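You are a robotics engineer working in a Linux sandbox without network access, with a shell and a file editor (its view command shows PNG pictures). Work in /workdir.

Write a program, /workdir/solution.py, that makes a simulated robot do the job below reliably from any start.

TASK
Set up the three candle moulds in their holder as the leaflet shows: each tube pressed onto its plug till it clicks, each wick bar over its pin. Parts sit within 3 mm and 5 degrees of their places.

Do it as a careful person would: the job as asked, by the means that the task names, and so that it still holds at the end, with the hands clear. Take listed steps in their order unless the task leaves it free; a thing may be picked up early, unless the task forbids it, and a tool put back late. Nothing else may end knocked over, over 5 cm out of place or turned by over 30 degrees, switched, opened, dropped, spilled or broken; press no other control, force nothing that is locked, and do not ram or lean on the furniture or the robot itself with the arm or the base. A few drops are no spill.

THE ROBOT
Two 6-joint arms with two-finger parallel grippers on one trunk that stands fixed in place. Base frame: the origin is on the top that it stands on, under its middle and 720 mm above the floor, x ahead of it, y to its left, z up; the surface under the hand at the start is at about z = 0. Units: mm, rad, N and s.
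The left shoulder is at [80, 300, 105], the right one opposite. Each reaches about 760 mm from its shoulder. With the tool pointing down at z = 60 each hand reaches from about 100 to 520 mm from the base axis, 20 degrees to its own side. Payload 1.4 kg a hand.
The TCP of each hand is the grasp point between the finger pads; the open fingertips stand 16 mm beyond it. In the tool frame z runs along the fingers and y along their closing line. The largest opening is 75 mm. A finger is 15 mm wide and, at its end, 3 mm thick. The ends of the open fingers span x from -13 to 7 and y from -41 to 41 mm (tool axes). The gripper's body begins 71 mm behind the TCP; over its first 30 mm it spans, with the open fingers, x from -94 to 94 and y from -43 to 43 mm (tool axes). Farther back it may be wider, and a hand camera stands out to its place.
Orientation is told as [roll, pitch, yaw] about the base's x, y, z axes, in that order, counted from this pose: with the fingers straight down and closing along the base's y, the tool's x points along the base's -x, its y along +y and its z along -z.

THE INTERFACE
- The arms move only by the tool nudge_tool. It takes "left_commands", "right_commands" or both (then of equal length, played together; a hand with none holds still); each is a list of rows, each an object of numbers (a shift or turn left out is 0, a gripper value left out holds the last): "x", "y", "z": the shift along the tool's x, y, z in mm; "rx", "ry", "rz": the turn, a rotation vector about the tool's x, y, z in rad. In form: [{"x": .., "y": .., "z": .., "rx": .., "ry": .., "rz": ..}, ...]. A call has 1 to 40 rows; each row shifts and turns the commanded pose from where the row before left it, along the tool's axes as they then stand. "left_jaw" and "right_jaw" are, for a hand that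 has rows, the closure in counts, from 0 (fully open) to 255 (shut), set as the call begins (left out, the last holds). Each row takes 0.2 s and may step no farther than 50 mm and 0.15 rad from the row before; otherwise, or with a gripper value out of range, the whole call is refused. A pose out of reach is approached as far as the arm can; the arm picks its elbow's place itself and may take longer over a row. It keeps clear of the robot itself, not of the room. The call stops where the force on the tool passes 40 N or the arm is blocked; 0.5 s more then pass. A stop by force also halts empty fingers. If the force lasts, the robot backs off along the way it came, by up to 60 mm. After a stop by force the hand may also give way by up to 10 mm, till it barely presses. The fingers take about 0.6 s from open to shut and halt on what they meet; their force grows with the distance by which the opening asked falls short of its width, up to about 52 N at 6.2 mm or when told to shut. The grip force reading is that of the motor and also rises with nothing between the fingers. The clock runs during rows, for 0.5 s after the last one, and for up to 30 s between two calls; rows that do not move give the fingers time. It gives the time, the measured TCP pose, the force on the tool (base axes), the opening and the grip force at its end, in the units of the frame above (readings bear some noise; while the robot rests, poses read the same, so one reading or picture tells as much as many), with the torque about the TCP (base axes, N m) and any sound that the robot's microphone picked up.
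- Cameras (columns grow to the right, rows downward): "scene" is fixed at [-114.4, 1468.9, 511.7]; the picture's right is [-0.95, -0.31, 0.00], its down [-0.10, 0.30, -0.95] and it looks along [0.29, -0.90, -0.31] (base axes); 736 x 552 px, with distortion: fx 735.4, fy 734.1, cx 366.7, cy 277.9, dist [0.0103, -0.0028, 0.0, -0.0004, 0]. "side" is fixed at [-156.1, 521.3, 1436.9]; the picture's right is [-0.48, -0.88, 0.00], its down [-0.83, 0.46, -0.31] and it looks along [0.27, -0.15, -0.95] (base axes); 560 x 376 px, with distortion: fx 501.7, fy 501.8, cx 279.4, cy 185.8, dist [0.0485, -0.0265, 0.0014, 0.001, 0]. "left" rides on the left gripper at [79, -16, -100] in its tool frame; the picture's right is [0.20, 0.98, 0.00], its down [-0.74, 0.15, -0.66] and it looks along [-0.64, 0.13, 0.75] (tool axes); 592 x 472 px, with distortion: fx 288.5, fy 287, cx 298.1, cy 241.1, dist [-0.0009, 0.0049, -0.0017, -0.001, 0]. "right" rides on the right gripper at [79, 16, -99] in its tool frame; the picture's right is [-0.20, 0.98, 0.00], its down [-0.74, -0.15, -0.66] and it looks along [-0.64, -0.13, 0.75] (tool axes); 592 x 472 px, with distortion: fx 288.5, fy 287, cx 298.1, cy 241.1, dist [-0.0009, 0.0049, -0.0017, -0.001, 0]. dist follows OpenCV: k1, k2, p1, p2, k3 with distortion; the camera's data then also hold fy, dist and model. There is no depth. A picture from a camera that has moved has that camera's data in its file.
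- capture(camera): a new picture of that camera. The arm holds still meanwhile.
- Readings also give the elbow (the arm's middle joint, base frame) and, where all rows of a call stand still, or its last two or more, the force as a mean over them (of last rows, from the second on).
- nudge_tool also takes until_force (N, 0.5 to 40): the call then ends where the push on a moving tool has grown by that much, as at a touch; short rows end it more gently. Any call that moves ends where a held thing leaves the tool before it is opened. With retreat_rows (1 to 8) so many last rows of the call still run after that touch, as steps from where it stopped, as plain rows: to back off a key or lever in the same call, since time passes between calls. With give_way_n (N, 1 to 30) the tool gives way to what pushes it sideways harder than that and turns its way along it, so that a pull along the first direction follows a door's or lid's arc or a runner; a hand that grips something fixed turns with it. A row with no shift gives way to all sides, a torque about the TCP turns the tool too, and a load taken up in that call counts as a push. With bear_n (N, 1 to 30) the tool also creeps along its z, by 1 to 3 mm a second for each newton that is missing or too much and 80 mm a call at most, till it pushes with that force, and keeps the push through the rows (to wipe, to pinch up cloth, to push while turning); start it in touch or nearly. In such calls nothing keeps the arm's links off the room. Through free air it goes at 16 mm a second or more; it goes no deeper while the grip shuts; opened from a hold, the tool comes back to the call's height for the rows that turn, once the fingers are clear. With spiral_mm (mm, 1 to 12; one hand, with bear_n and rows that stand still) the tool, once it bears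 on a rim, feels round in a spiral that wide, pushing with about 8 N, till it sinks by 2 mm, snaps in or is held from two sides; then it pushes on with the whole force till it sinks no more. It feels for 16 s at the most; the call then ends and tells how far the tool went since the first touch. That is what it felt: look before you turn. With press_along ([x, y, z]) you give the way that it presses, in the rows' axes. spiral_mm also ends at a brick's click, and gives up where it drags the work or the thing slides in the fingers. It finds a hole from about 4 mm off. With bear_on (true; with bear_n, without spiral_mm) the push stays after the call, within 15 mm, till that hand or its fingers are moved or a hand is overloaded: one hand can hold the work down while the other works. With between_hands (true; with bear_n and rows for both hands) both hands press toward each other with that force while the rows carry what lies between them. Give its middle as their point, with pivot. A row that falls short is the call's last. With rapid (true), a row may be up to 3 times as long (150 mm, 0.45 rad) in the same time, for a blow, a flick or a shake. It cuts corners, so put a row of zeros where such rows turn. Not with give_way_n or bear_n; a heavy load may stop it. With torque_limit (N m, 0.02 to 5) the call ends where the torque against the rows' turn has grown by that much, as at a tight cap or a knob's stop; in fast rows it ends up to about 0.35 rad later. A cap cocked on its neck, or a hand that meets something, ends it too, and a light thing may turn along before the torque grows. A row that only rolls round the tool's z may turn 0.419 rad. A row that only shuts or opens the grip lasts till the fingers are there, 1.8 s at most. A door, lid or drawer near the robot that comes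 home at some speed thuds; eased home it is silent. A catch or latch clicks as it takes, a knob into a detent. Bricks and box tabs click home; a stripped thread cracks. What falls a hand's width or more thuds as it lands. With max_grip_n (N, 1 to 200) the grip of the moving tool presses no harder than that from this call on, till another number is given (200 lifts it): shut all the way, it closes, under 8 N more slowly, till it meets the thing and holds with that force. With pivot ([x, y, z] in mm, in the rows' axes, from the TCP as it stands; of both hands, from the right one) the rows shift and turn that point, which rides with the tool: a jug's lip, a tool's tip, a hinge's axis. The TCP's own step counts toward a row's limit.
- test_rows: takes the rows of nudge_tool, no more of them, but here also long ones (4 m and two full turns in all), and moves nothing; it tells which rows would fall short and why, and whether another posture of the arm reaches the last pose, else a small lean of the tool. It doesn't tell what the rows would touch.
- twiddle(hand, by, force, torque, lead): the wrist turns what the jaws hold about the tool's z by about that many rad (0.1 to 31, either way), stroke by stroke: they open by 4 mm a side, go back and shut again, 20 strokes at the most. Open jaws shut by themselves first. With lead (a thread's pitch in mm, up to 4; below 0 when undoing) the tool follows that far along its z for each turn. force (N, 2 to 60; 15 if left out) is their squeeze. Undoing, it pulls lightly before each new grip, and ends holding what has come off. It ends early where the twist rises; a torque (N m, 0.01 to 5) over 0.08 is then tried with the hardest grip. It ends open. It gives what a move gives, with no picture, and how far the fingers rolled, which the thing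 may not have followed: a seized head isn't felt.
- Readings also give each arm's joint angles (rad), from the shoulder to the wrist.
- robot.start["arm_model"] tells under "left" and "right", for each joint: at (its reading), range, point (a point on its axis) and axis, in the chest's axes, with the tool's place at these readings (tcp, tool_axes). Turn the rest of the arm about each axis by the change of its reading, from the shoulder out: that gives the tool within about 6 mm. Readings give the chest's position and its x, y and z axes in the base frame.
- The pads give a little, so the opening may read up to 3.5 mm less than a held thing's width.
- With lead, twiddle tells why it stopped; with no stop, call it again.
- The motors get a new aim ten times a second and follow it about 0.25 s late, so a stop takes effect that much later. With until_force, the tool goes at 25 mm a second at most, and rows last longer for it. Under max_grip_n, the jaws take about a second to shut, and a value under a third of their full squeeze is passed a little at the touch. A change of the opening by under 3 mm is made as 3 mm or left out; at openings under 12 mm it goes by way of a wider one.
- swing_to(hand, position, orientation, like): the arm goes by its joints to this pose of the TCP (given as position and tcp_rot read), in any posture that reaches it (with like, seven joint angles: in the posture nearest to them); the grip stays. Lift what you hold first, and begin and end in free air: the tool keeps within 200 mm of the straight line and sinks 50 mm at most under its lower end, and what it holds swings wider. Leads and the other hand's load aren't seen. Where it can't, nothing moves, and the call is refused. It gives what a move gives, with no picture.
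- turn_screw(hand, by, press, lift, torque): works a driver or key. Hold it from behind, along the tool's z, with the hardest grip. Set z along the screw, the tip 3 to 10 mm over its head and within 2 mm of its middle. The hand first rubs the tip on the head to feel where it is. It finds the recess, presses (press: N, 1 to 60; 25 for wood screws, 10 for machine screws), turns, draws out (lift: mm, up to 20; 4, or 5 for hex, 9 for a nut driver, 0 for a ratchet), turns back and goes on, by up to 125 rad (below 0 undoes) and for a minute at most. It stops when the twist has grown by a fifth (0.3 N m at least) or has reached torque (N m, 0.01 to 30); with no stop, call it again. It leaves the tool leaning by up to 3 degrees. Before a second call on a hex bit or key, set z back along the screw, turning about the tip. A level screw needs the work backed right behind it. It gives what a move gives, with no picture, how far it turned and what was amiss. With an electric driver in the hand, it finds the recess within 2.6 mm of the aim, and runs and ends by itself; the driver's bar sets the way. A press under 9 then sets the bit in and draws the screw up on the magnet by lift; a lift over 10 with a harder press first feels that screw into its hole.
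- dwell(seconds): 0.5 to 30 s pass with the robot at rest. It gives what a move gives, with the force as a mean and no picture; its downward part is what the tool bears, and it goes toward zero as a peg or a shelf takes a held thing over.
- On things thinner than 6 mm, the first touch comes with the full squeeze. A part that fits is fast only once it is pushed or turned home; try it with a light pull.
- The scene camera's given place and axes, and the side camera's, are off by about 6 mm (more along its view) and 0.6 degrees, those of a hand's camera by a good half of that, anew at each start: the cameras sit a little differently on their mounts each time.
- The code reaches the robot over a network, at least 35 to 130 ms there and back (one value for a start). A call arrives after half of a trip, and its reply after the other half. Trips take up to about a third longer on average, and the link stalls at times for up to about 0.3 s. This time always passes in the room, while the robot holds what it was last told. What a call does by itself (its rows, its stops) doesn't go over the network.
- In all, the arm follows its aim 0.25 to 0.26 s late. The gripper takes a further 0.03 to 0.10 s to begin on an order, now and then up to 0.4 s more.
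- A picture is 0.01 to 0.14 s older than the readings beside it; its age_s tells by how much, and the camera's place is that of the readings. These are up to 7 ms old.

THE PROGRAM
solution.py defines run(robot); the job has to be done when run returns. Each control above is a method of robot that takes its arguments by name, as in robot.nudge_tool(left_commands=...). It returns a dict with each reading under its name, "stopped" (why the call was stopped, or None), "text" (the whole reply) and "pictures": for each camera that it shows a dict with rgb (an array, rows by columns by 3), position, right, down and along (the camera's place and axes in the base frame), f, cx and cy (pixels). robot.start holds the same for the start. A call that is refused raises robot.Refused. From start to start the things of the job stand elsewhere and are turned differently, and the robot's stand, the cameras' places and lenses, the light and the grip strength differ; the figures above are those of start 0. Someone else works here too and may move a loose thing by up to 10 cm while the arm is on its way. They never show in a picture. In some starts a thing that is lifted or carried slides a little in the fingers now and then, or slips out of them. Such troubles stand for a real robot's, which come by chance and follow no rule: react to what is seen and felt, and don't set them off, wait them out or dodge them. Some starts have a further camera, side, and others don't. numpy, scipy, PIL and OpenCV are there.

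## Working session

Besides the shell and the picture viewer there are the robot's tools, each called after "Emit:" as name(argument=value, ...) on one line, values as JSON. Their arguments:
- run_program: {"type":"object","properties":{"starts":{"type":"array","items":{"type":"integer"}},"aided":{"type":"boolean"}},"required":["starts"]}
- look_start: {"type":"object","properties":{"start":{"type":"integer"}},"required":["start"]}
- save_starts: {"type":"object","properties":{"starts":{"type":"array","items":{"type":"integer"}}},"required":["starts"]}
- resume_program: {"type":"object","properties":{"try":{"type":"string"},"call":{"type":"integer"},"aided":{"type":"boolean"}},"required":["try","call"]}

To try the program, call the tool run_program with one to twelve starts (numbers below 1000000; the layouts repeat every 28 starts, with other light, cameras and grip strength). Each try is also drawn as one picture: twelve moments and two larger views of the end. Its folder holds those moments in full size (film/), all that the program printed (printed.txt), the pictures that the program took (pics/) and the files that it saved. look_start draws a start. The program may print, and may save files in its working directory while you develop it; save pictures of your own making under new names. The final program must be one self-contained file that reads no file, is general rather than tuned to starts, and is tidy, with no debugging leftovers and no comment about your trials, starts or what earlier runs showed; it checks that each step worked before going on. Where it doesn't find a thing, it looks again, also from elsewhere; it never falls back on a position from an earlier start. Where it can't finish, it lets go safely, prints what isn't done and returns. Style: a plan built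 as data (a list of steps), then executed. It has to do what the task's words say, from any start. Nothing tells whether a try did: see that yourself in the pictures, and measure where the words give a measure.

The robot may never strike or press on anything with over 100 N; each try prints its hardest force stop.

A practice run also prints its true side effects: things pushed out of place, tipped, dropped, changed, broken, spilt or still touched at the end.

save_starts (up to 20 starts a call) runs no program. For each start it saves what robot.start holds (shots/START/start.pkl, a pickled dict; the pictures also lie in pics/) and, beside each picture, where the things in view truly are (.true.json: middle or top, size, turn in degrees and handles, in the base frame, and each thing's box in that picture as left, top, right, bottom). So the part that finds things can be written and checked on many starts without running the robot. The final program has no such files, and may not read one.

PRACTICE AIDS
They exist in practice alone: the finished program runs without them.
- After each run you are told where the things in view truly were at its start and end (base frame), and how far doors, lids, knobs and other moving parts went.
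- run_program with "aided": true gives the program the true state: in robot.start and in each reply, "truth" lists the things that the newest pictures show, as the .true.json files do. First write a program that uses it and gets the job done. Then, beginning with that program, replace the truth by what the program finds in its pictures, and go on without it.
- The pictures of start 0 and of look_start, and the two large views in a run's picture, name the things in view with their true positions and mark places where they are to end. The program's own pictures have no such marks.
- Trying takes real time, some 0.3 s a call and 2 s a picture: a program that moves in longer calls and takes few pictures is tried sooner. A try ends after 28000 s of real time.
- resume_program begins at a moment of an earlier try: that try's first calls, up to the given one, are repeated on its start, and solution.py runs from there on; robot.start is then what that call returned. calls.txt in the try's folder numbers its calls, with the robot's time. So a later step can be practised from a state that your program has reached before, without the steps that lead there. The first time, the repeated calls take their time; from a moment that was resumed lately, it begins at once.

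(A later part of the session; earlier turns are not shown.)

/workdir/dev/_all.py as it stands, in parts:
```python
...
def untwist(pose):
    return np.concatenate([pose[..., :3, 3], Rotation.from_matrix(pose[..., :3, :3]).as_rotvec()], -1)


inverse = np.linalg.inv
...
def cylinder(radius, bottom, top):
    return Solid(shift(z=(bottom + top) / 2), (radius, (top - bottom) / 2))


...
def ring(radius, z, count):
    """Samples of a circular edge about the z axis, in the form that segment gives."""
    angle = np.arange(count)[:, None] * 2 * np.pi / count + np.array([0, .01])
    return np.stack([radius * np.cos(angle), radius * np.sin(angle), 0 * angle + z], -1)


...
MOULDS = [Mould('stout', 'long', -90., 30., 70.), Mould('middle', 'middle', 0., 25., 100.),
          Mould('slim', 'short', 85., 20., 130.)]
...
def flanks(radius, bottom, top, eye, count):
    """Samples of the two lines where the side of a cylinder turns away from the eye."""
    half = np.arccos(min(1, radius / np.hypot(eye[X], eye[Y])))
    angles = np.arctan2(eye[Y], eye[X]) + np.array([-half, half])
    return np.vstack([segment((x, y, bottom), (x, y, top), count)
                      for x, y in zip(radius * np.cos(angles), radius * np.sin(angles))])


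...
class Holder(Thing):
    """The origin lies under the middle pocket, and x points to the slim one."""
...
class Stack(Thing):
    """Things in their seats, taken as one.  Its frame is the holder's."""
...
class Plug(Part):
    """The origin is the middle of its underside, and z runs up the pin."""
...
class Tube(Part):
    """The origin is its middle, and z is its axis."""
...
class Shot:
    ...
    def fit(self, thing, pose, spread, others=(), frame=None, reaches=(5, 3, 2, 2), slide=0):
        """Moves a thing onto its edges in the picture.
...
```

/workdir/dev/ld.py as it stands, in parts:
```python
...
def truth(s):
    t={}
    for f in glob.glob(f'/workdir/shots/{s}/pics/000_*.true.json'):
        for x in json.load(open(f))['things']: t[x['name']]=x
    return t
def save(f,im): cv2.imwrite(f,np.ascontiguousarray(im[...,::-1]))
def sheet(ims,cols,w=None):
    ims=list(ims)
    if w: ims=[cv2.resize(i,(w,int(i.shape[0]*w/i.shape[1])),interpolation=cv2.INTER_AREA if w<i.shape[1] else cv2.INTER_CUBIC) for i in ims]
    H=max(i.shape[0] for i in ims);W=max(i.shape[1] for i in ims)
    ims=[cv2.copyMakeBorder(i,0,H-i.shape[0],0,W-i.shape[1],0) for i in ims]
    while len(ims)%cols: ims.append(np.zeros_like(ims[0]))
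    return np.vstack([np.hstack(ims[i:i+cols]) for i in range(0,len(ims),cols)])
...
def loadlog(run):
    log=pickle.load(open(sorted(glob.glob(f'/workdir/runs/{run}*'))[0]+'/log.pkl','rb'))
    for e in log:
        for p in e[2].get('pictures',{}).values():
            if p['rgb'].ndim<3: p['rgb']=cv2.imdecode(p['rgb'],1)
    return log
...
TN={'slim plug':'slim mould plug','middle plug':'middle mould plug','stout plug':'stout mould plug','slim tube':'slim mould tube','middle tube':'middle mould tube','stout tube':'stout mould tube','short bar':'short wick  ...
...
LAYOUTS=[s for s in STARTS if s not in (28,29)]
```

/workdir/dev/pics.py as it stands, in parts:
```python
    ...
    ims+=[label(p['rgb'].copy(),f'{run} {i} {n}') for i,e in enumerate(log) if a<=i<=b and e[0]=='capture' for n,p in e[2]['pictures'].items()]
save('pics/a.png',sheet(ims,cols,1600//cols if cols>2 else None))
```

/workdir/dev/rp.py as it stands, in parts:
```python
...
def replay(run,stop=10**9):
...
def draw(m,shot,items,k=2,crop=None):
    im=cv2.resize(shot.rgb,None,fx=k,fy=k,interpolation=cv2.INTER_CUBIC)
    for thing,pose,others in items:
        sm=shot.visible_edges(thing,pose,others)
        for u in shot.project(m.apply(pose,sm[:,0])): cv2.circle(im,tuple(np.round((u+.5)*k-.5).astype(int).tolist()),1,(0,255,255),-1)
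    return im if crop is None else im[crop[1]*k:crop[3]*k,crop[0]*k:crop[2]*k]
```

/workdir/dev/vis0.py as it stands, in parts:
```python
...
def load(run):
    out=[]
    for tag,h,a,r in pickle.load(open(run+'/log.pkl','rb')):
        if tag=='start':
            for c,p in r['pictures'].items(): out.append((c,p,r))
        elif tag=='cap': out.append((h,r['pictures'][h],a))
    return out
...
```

```bash
cd /workdir && cat dev/ld.py; ls runs | tail -8; cat runs/015_start0/printed.txt | head -120
```

```text
import glob,os,pickle,json,sys,time
_src=''.join(open(f).read() for f in sorted(glob.glob('/workdir/src/*.py')))
open('/workdir/dev/_all.py','w').write(_src)
import _all as S
from _all import *
np.set_printoptions(precision=2,suppress=True,linewidth=180)
STARTS=[s for s in sorted(int(x) for x in os.listdir('/workdir/shots')) if os.path.exists(f'/workdir/shots/{s}/start.pkl')]
def start(s): return pickle.load(open(f'/workdir/shots/{s}/start.pkl','rb'))
def truth(s):
    t={}
    for f in glob.glob(f'/workdir/shots/{s}/pics/000_*.true.json'):
        for x in json.load(open(f))['things']: t[x['name']]=x
    return t
def save(f,im): cv2.imwrite(f,np.ascontiguousarray(im[...,::-1]))
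def sheet(ims,cols,w=None):
    ims=list(ims)
    if w: ims=[cv2.resize(i,(w,int(i.shape[0]*w/i.shape[1])),interpolation=cv2.INTER_AREA if w<i.shape[1] else cv2.INTER_CUBIC) for i in ims]
    H=max(i.shape[0] for i in ims);W=max(i.shape[1] for i in ims)
    ims=[cv2.copyMakeBorder(i,0,H-i.shape[0],0,W-i.shape[1],0) for i in ims]
    while len(ims)%cols: ims.append(np.zeros_like(ims[0]))
    return np.vstack([np.hstack(ims[i:i+cols]) for i in range(0,len(ims),cols)])
def label(im,t):
    im=np.ascontiguousarray(im);cv2.putText(im,str(t),(3,16),0,.55,(0,0,0),3);cv2.putText(im,str(t),(3,16),0,.55,(255,255,0),1);return im
def loadlog(run):
    log=pickle.load(open(sorted(glob.glob(f'/workdir/runs/{run}*'))[0]+'/log.pkl','rb'))
    for e in log:
        for p in e[2].get('pictures',{}).values():
            if p['rgb'].ndim<3: p['rgb']=cv2.imdecode(p['rgb'],1)
    return log
class End(BaseException): pass
class Replay:
    class Refused(Exception): pass
    def __init__(s,run,stop=10**9): s.log=loadlog(run);s.start=s.log[0][2];s.i=0;s.stop=stop;s.truth=s.start.get('truth')
    def __getattr__(s,name):
        def call(**kw):
            s.i+=1
            if s.i>=min(len(s.log),s.stop): raise End()
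            n,k,r=s.log[s.i]
            if n!=name or set(k)!=set(kw): print('replay diverged at',s.i,n,list(k),name,list(kw));raise End()
            return r
        return call
def overlay(shot,items,k=2,mask=True):
    im=cv2.resize(shot.rgb,None,fx=k,fy=k,interpolation=cv2.INTER_CUBIC)
    if mask: cv2.drawContours(im,[c*k for c in cv2.findContours(shot.free,cv2.RETR_LIST,cv2.CHAIN_APPROX_NONE)[0]],-1,(0,0,255),1)
    for thing,pose,*rest in items:
        sm=shot.visible_edges(thing,pose,rest[0] if rest else ())
        for u in shot.project(apply(pose,sm[:,0])): cv2.circle(im,tuple(np.round((u+.5)*k-.5).astype(int).tolist()),1 if k>1 else 0,(0,255,255),-1)
    return im
class Still:
    def __init__(s,log): s.start=log[0][2];s.reply=None
    def capture(s,camera): return s.reply
def shots_from(run):
    """scene, survey with all the pictures of a logged run, not yet calibrated"""
    log=loadlog(run);robot=Still(log);scene=Scene(robot);sv=Survey(scene)
    for i,(n,k,r) in enumerate(log[1:],1):
        if n=='capture':
            robot.reply=r;arm=[a for a in scene.arms if a.name==k['camera']]
            sv.shots.append(scene.shoot(arm[0] if arm else k['camera']));sv.shots[-1].call=i
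        elif 'left_position' in r:
            for a in scene.arms: a.note(r)
    return scene,sv
def calibrated(run,n=99):
    scene,sv=shots_from(run);c=sv.calibration;sv.shots=sv.shots[:n]
    allshots=sv.shots;sv.shots=[s for s in allshots if not s.arm]+[s for a in scene.arms for s in [s for s in allshots if s.arm is a][:4]]
    for a in scene.arms: c.fit_mount(a,sv.shots_of(a))
    sv.find_furniture();sv.shots=allshots
    for a in scene.arms:
        for sh in sv.shots_of(a): c.sight_holder(sh)
        c.review(a)
    sv.find_furniture()
    for a in scene.arms: sv.choose_home(a)
    return scene,sv
TN={'slim plug':'slim mould plug','middle plug':'middle mould plug','stout plug':'stout mould plug','slim tube':'slim mould tube','middle tube':'middle mould tube','stout tube':'stout mould tube','short bar':'short wick bar','middle bar':'middle wick bar','long bar':'long wick bar'}
def scene_from_layout(run):
    d=pickle.load(open(f'/workdir/runs/{run}/layout.pkl','rb'));s=int(run.split('start')[1])
    scene=Scene(Still([(0,0,start(s))]))
    for t in [scene.holder,scene.leaflet]+scene.parts: t.pose=d[t.name]
    scene.table=Solid(*d['table']);scene.walls=[Solid(*w) for w in d['walls']]
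    sv=Survey(scene)
    for a in scene.arms: sv.choose_home(a)
    return scene
def true_pose(part,x):
    c=x['centre'];yaw=x['yaw']*DEG
    if isinstance(part,Tube): return shift(c[0],c[1])@turn(Z,yaw)@part.rests[int(x['tilt']>45)]
    return shift(c[0],c[1])@turn(Z,yaw)
def scene_from_truth(s):
    h=pickle.load(open('/workdir/dev/holders.pkl','rb'))[s];t=truth(s)
    if s==19: h=shift(372,186)@turn(Z,45*DEG)
    if s in (5,7,12,21): h=shift(*h[:2,3])@turn(Z,47*DEG)
    if s==3: h=shift(*h[:2,3])@turn(Z,-2*DEG)
    if s==6: h=shift(281,-254)@turn(Z,90*DEG)
    scene=Scene(Still([(0,0,start(s))]));scene.holder.pose=h
    scene.leaflet.pose=shift(*t['leaflet']['centre'][:2])@turn(Z,t['leaflet']['yaw']*DEG) if 'leaflet' in t else h@shift(200,-310)@turn(Z,np.pi)
    scene.table=box((-620,-447,-50),(611,397,0)).at(h);scene.walls=[box((-2e3,y,-1e3),(2e3,y+500,2e3)).at(h) for y in (-447-530,397+30)]
    for p in scene.parts: p.pose=true_pose(p,t[TN[p.name]])
    sv=Survey(scene)
    for a in scene.arms: sv.choose_home(a)
    return scene
LAYOUTS=[s for s in STARTS if s not in (28,29)]
010_start9
011_start0
012_start4
013_start4
014_start4
015_start0
015_start10
015_start6
    inspect stout plug [('slim plug', 0.48), ('middle plug', 0.67), ('stout plug', 0.91)] [ 0.3  -1.16]
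52 move stout plug left w 3.0 hold [ 0.  0. 52.] 10 to [330.9  105.22  14.  ] True (12, 12)
    see stout plug 0.86 127 [ 1.96 -1.44  0.56  0.14  0.19 -0.12]
    see stout plug 0.85 121 [-0.26 -0.3   0.05 -0.06  0.12 -0.14]
    opening 2.2 grip 52.1
    held stout plug 0.8 75 [-0.47  0.05  0.3   0.07  0.28 -0.01]
    held stout plug 0.78 73 [ 0.02 -0.   -0.01 -0.04  0.01  0.01]
    held stout plug 0.8 75 [-0.2   0.01  0.28 -0.03  0.32  0.  ]
    see holder 1.0 75 [-0.49  0.61  0.17  0.1  -0.02 -0.04]
    hover [-0.8  -1.55 12.85]
69    tap [0 0] [-0.27  0.45  0.49] entry 8.0 [ 0.3 -0.1  0.7]
    down [0.26 0.19 0.28] [ 1.4 -2.2  1.4]
    see holder 0.98 84 [ 0.07  1.65  0.21  0.19 -0.04  0.14]
    see stout plug 0.91 112 [ 0.08  0.3   0.24  1.09 -0.26  1.63]
  check stout plug [ 0.3  -0.08  0.24 -0.26 -1.09  1.63]
    inspect middle plug [('slim plug', 0.65), ('middle plug', 0.89)] [ 2.11 -2.67]
77 move middle plug left w 3.0 hold [ 0.  0. 82.] 10 to [330.79 195.22  14.  ] True (13, 13)
    see middle plug 0.89 142 [-0.39  1.13  0.03  0.22  0.15 -0.13]
    see middle plug 0.86 132 [-0.21 -0.51  0.48  0.02  0.04 -0.11]
    opening 2.2 grip 51.9
    held middle plug 0.84 98 [-0.25  0.02  0.37  0.01  0.2   0.  ]
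    held middle plug 0.85 100 [ 0.24  0.03  0.3  -0.01 -0.22  0.  ]
    held middle plug 0.83 97 [-0.17 -0.15  0.11 -0.12  0.14  0.02]
    see holder 0.99 112 [-0.68  0.02 -0.03  0.07  0.06 -0.2 ]
    hover [-0.76  0.89 11.58]
94    tap [0 0] [-0.51 -0.49  1.47] entry 8.0 [1.5 0.2 1. ]
    down [-0.51  0.8  -0.72] [-1.2  0.4  2.4]
    see holder 0.97 123 [-0.73  0.94  0.19  0.08  0.12  0.05]
    see middle plug 0.84 111 [-0.79  0.46 -0.17  0.76  0.19  0.15]
  check middle plug [ 0.47  0.79 -0.18  0.19 -0.76  0.15]
    inspect slim plug [('slim plug', 0.9)] [ 2.48 -0.21]
101 move slim plug left w 3.0 hold [  0.   0. 112.] 20 to [330.69 280.22  14.  ] True (14, 14)
    see slim plug 0.89 141 [ 0.62  0.39  0.54  0.15  0.19 -0.09]
    see slim plug 0.87 135 [-0.12 -0.38  0.19  0.02 -0.03 -0.08]
    opening 2.4 grip 52.5
    held slim plug 0.85 106 [-0.2   0.02  0.44 -0.03  0.1   0.01]
    held slim plug 0.79 99 [ 0.3   0.21  0.07  0.08 -0.19 -0.03]
    held slim plug 0.8 100 [-0.63 -0.02  0.28 -0.    0.41  0.  ]
    see holder 0.96 212 [ 0.04 -0.18 -0.24  0.12 -0.06 -0.18]
    hover [ 0.21 -0.73 13.02]
119    tap [0 0] [-0.3   1.67  3.51] entry 8.0 [ 2.4 -0.7  1.8]
    down [-0.43 -0.85 -0.49] [0.9 1.2 3.6]
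    see holder 0.95 218 [ 0.05  0.67 -0.2   0.   -0.09  0.1 ]
    see slim plug 0.86 111 [-1.07  0.37  0.7   0.7   0.95 -0.02]
  check slim plug [ 0.38  1.07  0.7   0.95 -0.71 -0.02]
    inspect stout tube [('slim tube', 0.47), ('middle tube', 0.57), ('stout tube', 0.88)] [0.05 0.1 ]
126 move stout tube right w 55.0 hold [3.35 0.   0.72] -42 to [340. -80.  35.] False (24, 11)
    see stout tube 0.74 127 [-0.12  0.41  1.32  0.01  0.03 -0.67]
    see stout tube 0.87 144 [ 0.33 -0.06  0.1  -0.05 -0.26 -0.33]
    opening 54.5 grip 52.0
    held stout tube 0.85 80 [ 0.    0.22  0.28 -0.03  0.17  0.  ]
    held stout tube 0.68 64 [ 0.06  0.    0.29 -0.05  0.66 -0.04]
    inspect stout tube [('middle tube', 0.48), ('stout tube', 0.81)] [1.4  1.33]
146 move stout tube left w 55.0 hold [-1.87  0.   23.64] 22 to [330.9  105.22  62.  ] True (12, 12)
    see stout tube 0.62 111 [-0.65 -0.54 -0.47  0.19  0.34  3.98]
    see stout tube 0.59 105 [ 2.1   1.14 -0.09 -0.09  0.06  4.12]
    opening 55.0 grip 52.0
    held stout tube 0.67 87 [ 1.88  0.25 -2.37 -0.25  0.25  0.09]
    held stout tube 0.77 104 [ 1.87 -0.42 -0.97 -0.02 -0.16  0.02]
    held stout tube 0.89 117 [ 0.07 -0.09 -0.51 -0.14 -0.51  0.06]
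    see stout plug 0.88 105 [-1.2  -0.78 -0.19  0.1   0.2  -0.09]
    hover [-1.16  0.5  13.88]
169    tap [0 0] [-0.37  0.65  2.51] entry 10.0 [0.8 0.1 1.7]
    give [ 0.    0.22  0.2   0.22  0.05 -0.  ]
170    press 4 [-0.23  0.64  1.71  0.44  0.24 -0.15] [ 1.8 -1.   7.2]  ['clock', 'pictures']
171    press 8 [-0.45  1.08  1.19  0.25  0.   -0.11] [0.7 0.8 9.4]  ['clock', 'pictures']
172    press 12 [-0.99  0.99  0.7   0.24  0.12 -0.15] [ 0.1  0.  13.9]  ['clock', 'pictures']
173    press 16 [-1.02  1.35  0.32  0.44  0.24 -0.21] [-2.4  1.4 16.3]  ['clock', 'pictures']
174    press 20 [-1.75  1.74 -1.36  0.63  0.36 -0.21] [ 1.1  1.2 20.5]  ['clock', 'heard', 'pictures']
175    press 24 [-4.04  3.44 -4.77  1.17  1.   -0.25] [-0.5  1.1 22.8]  ['clock', 'pictures']
176    press 28 [-4.83  4.23 -6.72  1.4   1.27 -0.17] [-0.2  1.2 26. ]  ['clock', 'pictures']
177    press 32 [-4.95  4.77 -7.21  1.5   1.33 -0.17] [ 0.6 -0.3 28.6]  ['clock', 'pictures']
178    press 36 [-5.09  5.28 -7.79  1.54  1.48 -0.21] [-0.1  0.1 31.7]  ['clock', 'pictures']
    held stout tube 0.93 123 [ 0.    0.02 -0.27  0.24 -0.29 -0.08]
    down [-0.    0.81  1.23] [-2.1  1.2  0.9]
    see stout plug 0.87 108 [-0.21  0.66 -0.06  0.04 -0.04  0.04]
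    see stout tube 0.6 104 [ 0.48 -0.68 -0.44  0.43  0.47  2.7 ]
  check stout tube [-0.68 -0.48 -0.43  0.47 -0.43  2.7 ]
    inspect middle tube [('slim tube', 0.54), ('middle tube', 0.85)] [2.49 0.08]
185 move middle tube left w 45.0 hold [3.83 0.   4.21] -50 to [380. 460.  50.] False (26, 12)
    see middle tube 0.8 140 [-0.19  0.41  0.97 -0.02 -0.02  0.32]
    see middle tube 0.94 162 [-1.2  -0.41 -0.31  0.41  0.16 -0.03]
    opening 44.7 grip 51.8
    held middle tube 0.92 144 [-0.4  -0.27  0.37  0.06 -0.    0.02]
    held middle tube 0.83 128 [-0.03 -0.01  0.02  0.02 -0.02  0.02]
    inspect middle tube [('slim tube', 0.88), ('middle tube', 0.78)] [-23.01 -17.94]
   missing ['middle tube']
208 move middle tube left w 45.0 hold [-2.5   0.   38.33] 30 to [330.79 195.22  77.  ] True (15, 15)
    see middle tube 0.83 49 [ 0.23 -1.43 -0.99  0.08  0.19 -0.09]
    see middle tube 0.86 49 [-0.52  1.3   0.43 -0.13  0.06 -0.08]
    opening 44.5 grip 51.9
    held middle tube 0.79 67 [ 0.59 -0.37 -1.09 -0.07 -0.28  0.07]
    held middle tube 0.77 96 [ 0.71  0.57 -0.51 -0.16  0.04  0.07]
    held middle tube 0.89 111 [ 1.07 -0.47 -1.7  -0.1  -0.84  0.07]
    see middle plug 0.81 117 [-0.25  1.16  0.33  0.03  0.11  0.08]
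    hover [-2.39  1.11 13.8 ]
225    tap [0 0] [-1.63  0.9   2.43] entry 10.0 [0.1 0.5 0.2]
    give [ 0.    0.19  0.23  0.44 -0.01 -0.  ]
226    press 4 [-2.08  0.5   1.62  0.09  0.31 -0.35] [1.4 0.1 7.4]  ['clock', 'pictures']
227    press 8 [-2.28  1.19  0.92  0.09  0.31 -0.35] [-0.4  1.4  9.4]  ['clock', 'pictures']
228    press 12 [-2.95  1.5   0.43  0.11  0.42 -0.35] [ 1.1 -0.9 14. ]  ['clock', 'pictures']
229    press 16 [-4.    2.1  -0.34  0.28  0.67 -0.35] [ 0.4 -0.2 16.6]  ['clock', 'pictures']
230    press 20 [-5.81  2.73 -4.29  0.45  1.21 -0.43] [-0.1 -2.1 18.3]  ['clock', 'heard', 'pictures']
231    press 24 [-7.78  3.58 -6.85  0.67  1.69 -0.49] [-1.2 -1.2 21.3]  ['clock', 'pictures']
232    press 28 [-8.4   3.87 -7.23  0.82  1.89 -0.44] [ 0.2 -2.5 25.8]  ['clock', 'pictures']
233    press 32 [-9.19  3.8  -7.61  0.86  2.05 -0.55] [ 1.2 -0.4 30.4]  ['clock', 'pictures']
234    press 36 [-9.71  3.67 -8.09  0.97  2.26 -0.58] [-1.3 -0.3 31.9]  ['clock', 'pictures']
    held middle tube 0.89 108 [ 0.06 -0.08 -0.21 -0.06 -0.67  0.03]
    down [-2.16  1.31  0.84] [-2.  -0.6 -0.7]
    see middle plug 0.79 127 [-0.18  0.49  0.04  0.07  0.13 -0.07]
    see middle tube 0.71 124 [-2.13  1.25 -0.01  0.34  1.46 -5.22]
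  check middle tube [ 1.25  2.13 -0.01  1.45 -0.35 -5.22]
    inspect slim tube [] None
   missing ['slim tube']
   missing ['slim tube']
246 move slim tube right w 35.0 hold [-4.41  0.    7.35] 62 to [440. -80.  65.] False (30, 13)
    see slim tube 0.58 61 [ 2.57 -0.59  6.86  0.04  0.06  0.33]
    see slim tube 0.6 64 [ 3.45 -2.01 -0.46 -0.01 -0.01  0.03]
    opening 34.9 grip 51.8
    held slim tube 0.59 30 [ 1.05  0.56  1.62 -0.15  0.01  0.15]
```

View /workdir/start0/pics/000_scene.png

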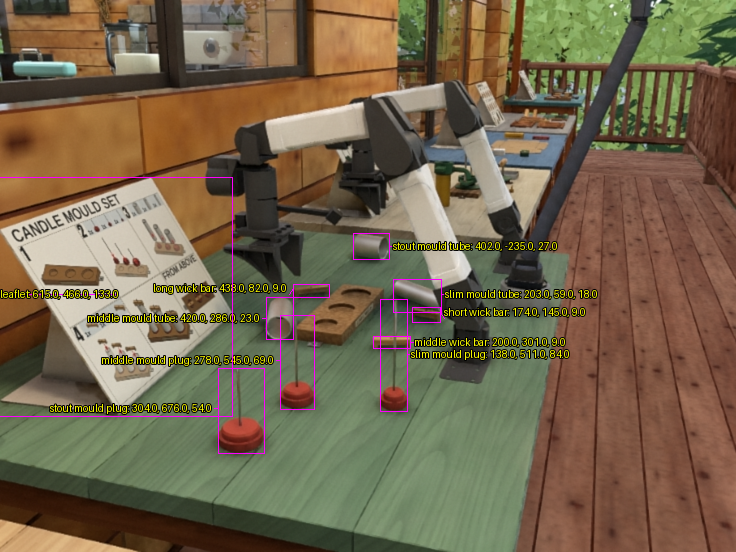

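```bash
cd /workdir && head -16 runs/015_start6/printed.txt; tail -42 runs/015_start0/printed.txt | cut -c1-170; cat > dev/t.py <<'E'
from ld import *
print([(s,[round(t[TN[n]]['tilt']) for n in TN if 'tube' in n]) for s in LAYOUTS for t in [truth(s)] if any(t[TN[n]]['tilt']<45 for n in TN if 'tube' in n)])
for r in ('015_start0','015_start6','015_start10'):
    print(r,[(i,e[2]['heard']) for i,e in enumerate(loadlog(r)) if 'heard' in e[2]])
E
python3 dev/t.py; ls runs/015_start6
```

```text
    inspect stout plug [('slim plug', 0.49), ('middle plug', 0.71), ('stout plug', 0.9)] [ 1.6  -0.25]
57 move stout plug right w 3.0 hold [ 0.  0. 52.] 10 to [ 281.2  -344.53   14.  ] True (12, 12)
    see stout plug 0.86 130 [ 0.72 -0.27 -1.02 -0.09  0.13 -0.24]
    see stout plug 0.74 106 [-0.06  1.24  0.67  0.05  0.14 -0.12]
    opening 2.5 grip 57.0
    held stout plug 0.77 76 [-0.23  0.02  0.87  0.07  0.11 -0.01]
    held stout plug 0.78 77 [ 0.09 -0.    0.02  0.01 -0.22 -0.  ]
    held stout plug 0.82 81 [-0.16  0.07 -0.09  0.04  0.56 -0.01]
    see holder 0.99 78 [-1.01 -0.59  0.08  0.32  0.13  0.03]
    hover [-0.64  1.77 11.41]
77    tap [0 0] [ 0.58 -1.89  4.32] entry 8.0 [2.2 1.3 2. ]
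    down [ 0.63 -0.98  3.83] [ 0.6 -0.1  5.2]
    see holder 0.96 86 [-0.79  0.09  0.61  0.22  0.11  0.26]
    see stout plug 0.87 109 [ 0.52 -0.8   3.55  0.39 -0.52  0.1 ]
  check stout plug [-0.79 -0.51  3.55 -0.52 -0.38  0.1 ]
    inspect middle plug [('slim plug', 0.6), ('middle plug', 0.88)] [ 0.29 -2.23]
    down [-0.16 -0.8   1.07] [ 0.4 -0.2  2.7]
    see stout tube 0.81 148 [ 0.    1.75  2.12 -0.02 -0.07  0.71]
    see long bar 0.88 105 [ 0.56 -1.55 -1.51 -0.32  0.17 -0.87]
  check long bar [-1.56 -0.54 -1.51  0.18  0.32 -0.87]
    inspect middle bar [('short bar', 0.74), ('middle bar', 0.94)] [-0.72  1.28]
332 move middle bar left w 64.0 hold [ 0.    0.87 21.96] -5 to [180. -40.   0.] False (35, 19)
    see middle bar 0.98 105 [-0.33 -0.94  0.22 -0.09 -0.03 -0.27]
    see middle bar 0.95 102 [-0.1  -0.29 -0.25 -0.12 -0.07  0.02]
    opening 63.1 grip 52.0
    held middle bar 0.87 66 [ 1.23 -0.02 -0.9  -0.03 -1.48 -0.02]
    held middle bar 0.86 68 [ 0.22 -0.04 -0.19 -0.04 -0.19 -0.01]
    inspect middle bar [('short bar', 0.64), ('middle bar', 0.9)] [-0.43 -1.15]
352 move middle bar left w 64.0 hold [-0.   -2.59 21.66] 15 to [330.79 195.22 123.  ] True (16, 16)
    see middle bar 0.83 89 [-0.54  0.01 -0.37 -0.19  0.25  0.2 ]
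    see middle bar 0.84 90 [-1.16 -0.89  0.77 -0.12  0.15 -0.47]
    opening 63.1 grip 51.8
    held middle bar 0.75 57 [ 0.42  0.02 -0.21 -0.1  -1.51  0.  ]
    held middle bar 0.74 56 [-0.27  0.03  0.08  0.05  0.86 -0.23]
    held middle bar 0.72 55 [ 0.03 -0.    0.02 -0.06 -0.17  0.01]
    see middle tube 0.88 198 [-1.87  1.88  2.05  0.09 -0.17  0.87]
    hover [ 0.36 -0.34 29.38]
373    tap [0 0] [ 0.41  0.6  19.06] entry 24.0 [1.6 0.4 0.9]
    down [ 0.73 -0.02  2.83] [ 3.2 -0.1  1.2]
    see middle tube 0.9 175 [-2.68  0.99  2.7   0.22 -0.35  1.82]
    see middle bar 0.86 89 [ 1.47  0.28 -1.59 -0.22 -0.31 -2.09]
  check middle bar [ 0.23 -1.47 -1.6  -0.31  0.25 -2.09]
    inspect short bar [('short bar', 0.89)] [-2.08 -0.11]
379 move short bar left w 54.0 hold [-0.   -3.42 21.4 ] 20 to [330.69 280.22 153.  ] True (15, 15)
    see short bar 0.82 84 [ 0.92  0.62 -0.1  -0.02  0.1   0.19]
    see short bar 0.81 83 [-0.83 -0.93 -0.13 -0.03  0.04 -0.15]
    opening 53.2 grip 51.9
    held short bar 0.69 49 [ 0.13 -0.02 -0.34 -0.08 -0.4   0.08]
    held short bar 0.67 46 [-0.89  0.    0.87  0.11  0.52 -0.06]
    held short bar 0.67 47 [ 0.28  0.01 -0.3   0.12  0.27 -0.29]
    see slim tube 0.85 190 [-2.28 -0.19  2.46  0.07 -0.38  2.15]
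    hover [ 0.45 -0.14 29.27]
395    tap [0 0] [ 0.98 -0.09 19.64] entry 24.0 [ 1.5 -0.3  1.4]
    down [1.73 0.39 1.97] [2.1 0.  2.8]
    see slim tube 0.89 157 [-3.44 -0.84  3.82  0.22 -0.65 -0.06]
    see short bar 0.82 80 [ 2.76  0.24 -2.54 -0.05  1.23 -0.35]
  check short bar [ 0.23 -2.73 -2.57  1.23  0.06 -0.35]
calls 400 cpu 57
[(19, [0, 90, 90]), (24, [90, 0, 90])]
015_start0 [(173, 'snap'), (229, 'snap'), (291, 'snap')]
015_start6 []
015_start10 [(164, 'snap')]
calls.txt
film
film.png
log.pkl
pics
printed.txt
solution.py
```

```bash
cd /workdir && cat > dev/t.py <<'E'
from ld import *
from rp import replay
import _all as S
m,sv,fits=replay('015_start0')
sel=[f for f in fits if type(f[2]).__name__=='Stack' and 'tube' in f[2].name]
H=sv.scene.holder.pose
for dr,wall in ((2.5,1.2),(2.3,1.2),(2.3,.8),(2.1,1.2),(2.1,1.6),(2.0,1.0),(1.9,1.6)):
    S.TUBE_WALL=wall;h=Holder();out=[]
    for i,shot,thing,pose,a,k,f in sel:
        mould=[x for x in MOULDS if x.name in thing.name][0];pl=Plug(mould,h);tb=Tube(pl);tb.tube_radius=mould.plug_radius-dr;tb.solids=[cylinder(tb.tube_radius,-tb.half,tb.half)]
        g=shot.fit(Stack(pl,tb),H,np.array([4,4,2,.006,.006,.002]),a[1],a[2],(2,3,2,2),slide=12)
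        d=untwist(inverse(a[2])@g.pose@inverse(H)@a[2]);out.append(f'{g.support:.2f} {d[:3].round(1)}')
    print(dr,wall,' | '.join(out))
from rp import draw
save('pics/a.png',sheet([draw(m,s,[],3,(150,60,450,360)) for i,s,t,p,a,k,f in sel[-2:]],2))
E
python3 dev/t.py
```

```text
2.5 1.2 0.81 [-0.7  0.2  2.4] | 0.76 [-0.   2.   2.6] | 0.75 [-2.   1.9  2.2] | 0.85 [-2.7  1.   2.7] | 0.81 [-2.7 -0.3  3. ] | 0.88 [-3.6 -0.9  4.3]
2.3 1.2 0.81 [-0.6 -0.5  1.5] | 0.75 [0.1 1.3 1.8] | 0.76 [-1.2  2.   1.4] | 0.85 [-1.9  1.1  1.9] | 0.80 [-1.7 -0.1  2.1] | 0.85 [-2.4 -0.7  3.2]
2.3 0.8 0.79 [-0.6 -0.3  1.7] | 0.79 [0.1 1.5 2.1] | 0.71 [-0.8  1.9 -0.7] | 0.79 [-2.4  1.   2.5] | 0.70 [-0.2  0.3 -1. ] | 0.80 [-2.1 -0.7  3.6]
2.1 1.2 0.81 [-0.5 -1.2  0.6] | 0.77 [0.2 0.6 1. ] | 0.76 [-0.4  2.1  0.4] | 0.87 [-1.1  1.1  1. ] | 0.80 [-0.7  0.   1.3] | 0.92 [-0.9 -0.6  1.7]
2.1 1.6 0.84 [-0.5 -1.3  0.3] | 0.82 [0.2 0.5 0.7] | 0.89 [-0.4  2.1  0.3] | 0.92 [-1.3  1.1  1.1] | 0.85 [-0.4  0.   0.7] | 0.93 [-1.  -0.6  1.4]
2.0 1.0 0.74 [-0.5 -1.5  0.3] | 0.73 [0.2 0.3 0.7] | 0.73 [-0.2  2.1  0.3] | 0.80 [-0.8  1.2  0.6] | 0.82 [-0.3  0.1  1. ] | 0.87 [-0.2 -0.5  1.4]
1.9 1.6 0.84 [-0.4 -2.  -0.5] | 0.81 [ 0.3 -0.2 -0.1] | 0.88 [ 0.4  2.2 -0.6] | 0.94 [-0.4  1.2  0.1] | 0.83 [ 0.6  0.2 -0.4] | 0.93 [ 0.3 -0.5  0.2]
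```

View /workdir/pics/a.png

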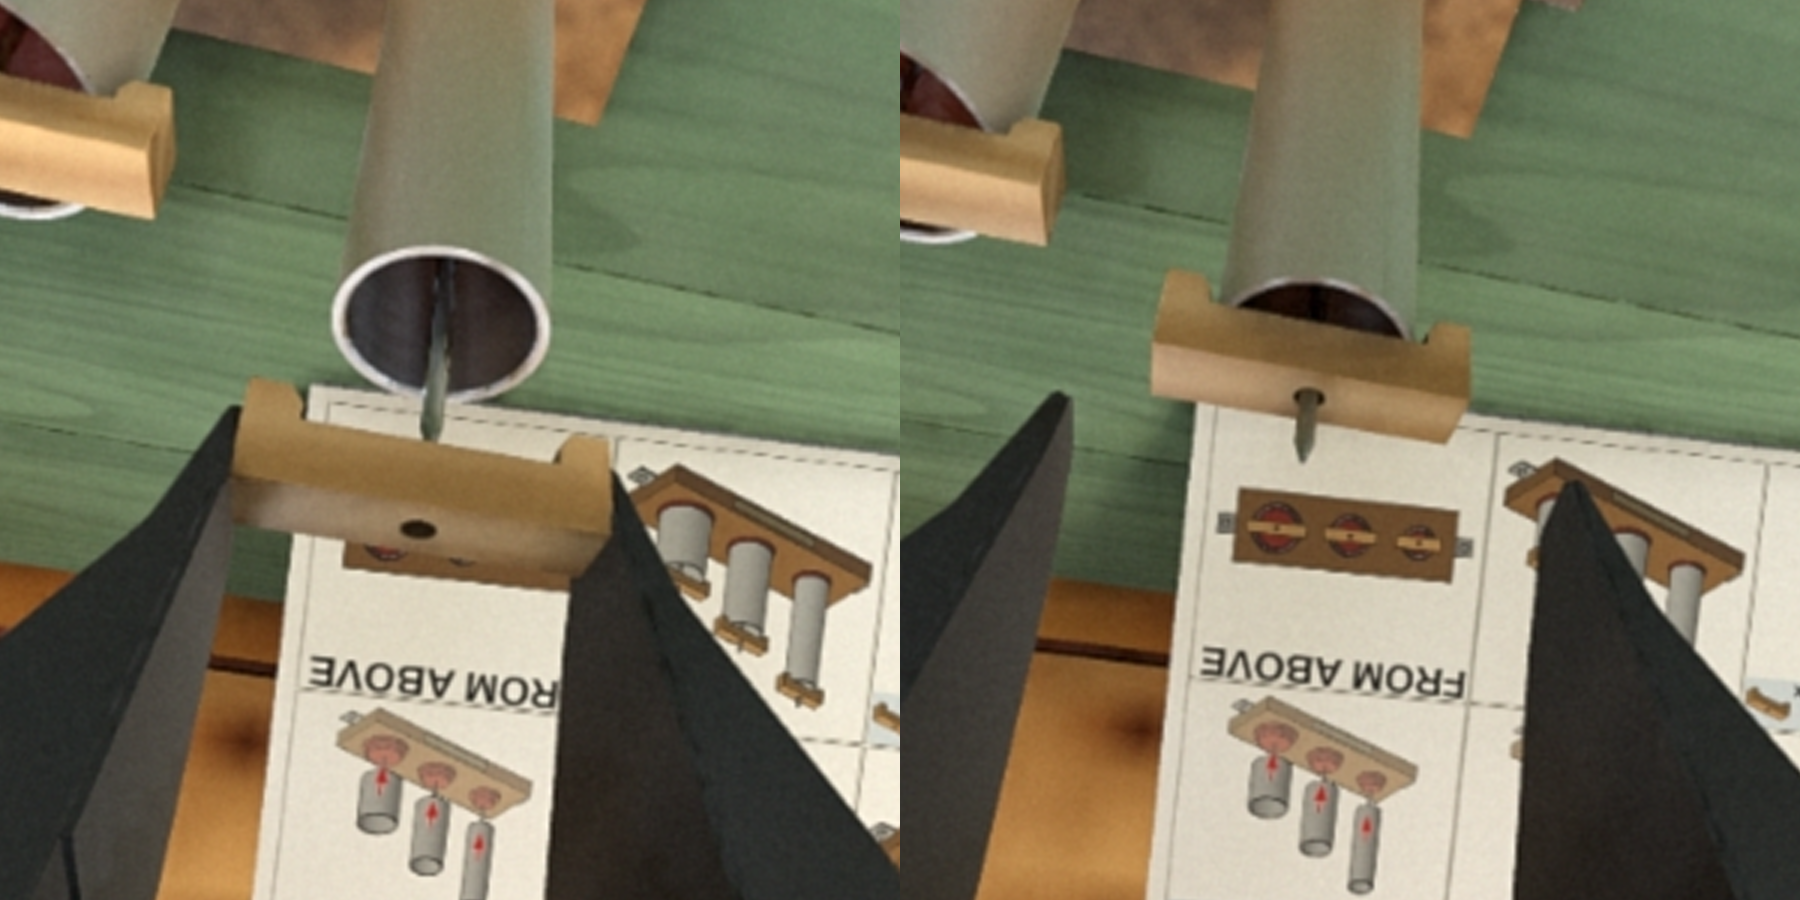

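```bash
cd /workdir && cat > dev/t.py <<'E'
from ld import *
from rp import replay
import _all as S
data=[]
for run in ('015_start0','015_start10','015_start6'):
    m,sv,fits=replay(run);H=sv.scene.holder.pose
    for i,shot,thing,pose,a,k,f in fits:
        if 'tube' in thing.name and k.get('slide')==12 and f.support>.55: data.append((run,i,shot,thing,H if type(thing).__name__=='Stack' else f.pose,a,f))
h=Holder()
def trial(do,di,df,verbose=False):
    class T(Tube):
        def edges(s,eye):
            R=s.mould.plug_radius
            return np.vstack([ring(R-w,z,48) for z in (-s.half,s.half) for w in (do,di)]+[flanks(R-df,2-s.half,s.half-2,eye,30)])
    sup=[];zs=[];zl=[]
    for run,i,shot,thing,pose,a,f in data:
        mould=[x for x in MOULDS if x.name in thing.name][0];pl=Plug(mould,h);tb=T(pl);tb.solids=[cylinder(mould.plug_radius-max(do,df),-tb.half,tb.half)]
        st=type(thing).__name__=='Stack'
        g=shot.fit(Stack(pl,tb) if st else tb,pose,a[0],a[1],a[2],(2,3,2,2),slide=4);sup.append(g.support)
        if st: zs.append((inverse(a[2])@g.pose@inverse(pose)@a[2])[2,3])
        elif a[0][1]>1:
            if abs(g.pose[2,2])<.5: zl.append(g.pose[2,3]-(mould.plug_radius-2.4))
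    print(do,di,df,'support %.3f'%np.mean(sup),'stack z',np.round(zs,1),'lying z',np.round(zl,1))
for p in ((2.3,3.5,2.3),(1.9,3.5,1.9),(1.9,3.5,2.4),(2.0,3.6,2.4),(2.0,3.8,2.3),(2.1,3.7,2.3),(1.8,3.6,2.2),(2.0,3.6,2.1),(2.0,4.0,2.1)): trial(*p)
E
python3 dev/t.py
```

```text
2.3 3.5 2.3 support 0.793 stack z [1.5 1.8 1.4 2.  2.  3.2] lying z [0.9 1.2 0.5 0.2 5.3 4.6 2.4 2.4 0.8 0. ]
1.9 3.5 1.9 support 0.819 stack z [-0.5 -0.1 -0.6  0.1 -0.4  0.2] lying z [ 0.2  0.8 -0.5 -0.3  1.5  1.   1.3  1.4 -0.   0.9]
1.9 3.5 2.4 support 0.729 stack z [ 2.4  0.5 -0.3  1.2  0.   4. ] lying z [ 1.3  1.2 -0.1  0.2  6.1  5.3  2.1  2.1  0.7 -0.3]
2.0 3.6 2.4 support 0.764 stack z [0.4 0.8 0.1 1.5 0.4 3.9] lying z [ 1.3  1.2  0.2  0.1  6.1  5.3  2.2  2.2  0.7 -0.3]
2.0 3.8 2.3 support 0.803 stack z [0.4 0.8 0.2 1.3 0.4 3. ] lying z [ 0.5  1.1  0.2  0.1  5.1  4.5  2.1  2.2  0.6 -0.4]
2.1 3.7 2.3 support 0.810 stack z [0.6 1.  0.5 1.6 0.8 3. ] lying z [ 0.6  1.1  0.3  0.1  5.2  4.5  2.2  2.3  0.6 -0.3]
1.8 3.6 2.2 support 0.780 stack z [-0.3  0.2 -0.5  0.6 -0.4  2.3] lying z [ 0.2  1.1 -0.3 -0.   4.2  3.7  1.8  1.9  0.4 -0.5]
2.0 3.6 2.1 support 0.833 stack z [0.1 0.5 0.  0.8 0.3 1.6] lying z [ 0.4  1.  -0.1 -0.2  3.4  2.7  1.8  1.9  0.3 -0.4]
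2.0 4.0 2.1 support 0.842 stack z [-0.   0.6  0.3  1.1  0.4  1.3] lying z [ 0.5  1.  -0.  -0.2  3.4  2.7  1.8  1.9  0.4  0.1]
```

```bash
cd /workdir && sed -i 's/^for p in ((2.3,3.5.*/for p in ((2.0,4.0,2.0),(2.0,3.8,2.0),(1.9,3.9,1.9),(2.0,4.2,2.0)): trial(*p)/' dev/t.py && python3 dev/t.py; python3 -c "
import json,glob
for x in json.load(open('/workdir/shots/0/pics/000_side.true.json'))['things']: print({k:v for k,v in x.items() if k!='box'})"
```

```text
2.0 4.0 2.0 support 0.843 stack z [-0.3  0.4  0.2  0.8  0.2  0.5] lying z [ 0.4  0.9 -0.2 -0.3  2.5  1.3  1.6  1.7  0.2  0.1]
2.0 3.8 2.0 support 0.840 stack z [-0.2  0.4 -0.   0.7  0.1  0.7] lying z [ 0.4  0.9 -0.2 -0.2  2.5  1.3  1.6  1.7  0.2 -0. ]
1.9 3.9 1.9 support 0.845 stack z [-0.7 -0.  -0.3  0.4 -0.3 -0.1] lying z [ 0.2  0.8 -0.4 -0.4  1.5  1.   1.3  1.4  0.1 -0.2]
2.0 4.2 2.0 support 0.846 stack z [-0.2  0.4  0.3  0.9  0.4  0.4] lying z [ 0.4  0.9 -0.1 -0.3  2.5  1.3  1.6  1.7  0.3 -0.2]
{'name': 'slim mould plug', 'centre': [138.0, 511.0, 84.0], 'size': [40.0, 40.0, 167.0], 'yaw': -177.0, 'tilt': 0, 'foot_top_z': [0.0, 167.0]}
{'name': 'short wick bar', 'centre': [174.0, 145.0, 9.0], 'size': [54.0, 14.0, 17.0], 'yaw': -10.0, 'tilt': 0, 'foot_top_z': [0.0, 17.0]}
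{'name': 'middle mould plug', 'centre': [278.0, 545.0, 69.0], 'size': [50.0, 50.0, 137.0], 'yaw': -50.0, 'tilt': 0, 'foot_top_z': [0.0, 137.0]}
{'name': 'middle wick bar', 'centre': [200.0, 301.0, 9.0], 'size': [64.0, 14.0, 17.0], 'yaw': -161.0, 'tilt': 0, 'foot_top_z': [0.0, 17.0]}
{'name': 'stout mould plug', 'centre': [304.0, 676.0, 54.0], 'size': [60.0, 60.0, 107.0], 'yaw': 160.0, 'tilt': 0, 'foot_top_z': [0.0, 107.0]}
{'name': 'long wick bar', 'centre': [438.0, 82.0, 9.0], 'size': [74.0, 14.0, 17.0], 'yaw': 37.0, 'tilt': 0, 'foot_top_z': [0.0, 17.0]}
{'name': 'slim mould tube', 'centre': [203.0, 59.0, 18.0], 'size': [35.0, 35.0, 130.0], 'yaw': 148.0, 'tilt': 90, 'foot_top_z': [0.0, 35.0]}
{'name': 'middle mould tube', 'centre': [420.0, 286.0, 23.0], 'size': [45.0, 45.0, 100.0], 'yaw': -69.0, 'tilt': 90, 'foot_top_z': [0.0, 45.0]}
{'name': 'stout mould tube', 'centre': [402.0, -235.0, 27.0], 'size': [55.0, 55.0, 70.0], 'yaw': -11.0, 'tilt': 90, 'foot_top_z': [0.0, 55.0]}
{'name': 'leaflet', 'centre': [615.0, 466.0, 133.0], 'size': [420.0, 193.0, 265.0], 'yaw': -85.0, 'tilt': 0, 'foot_top_z': [0.0, 265.0]}
```

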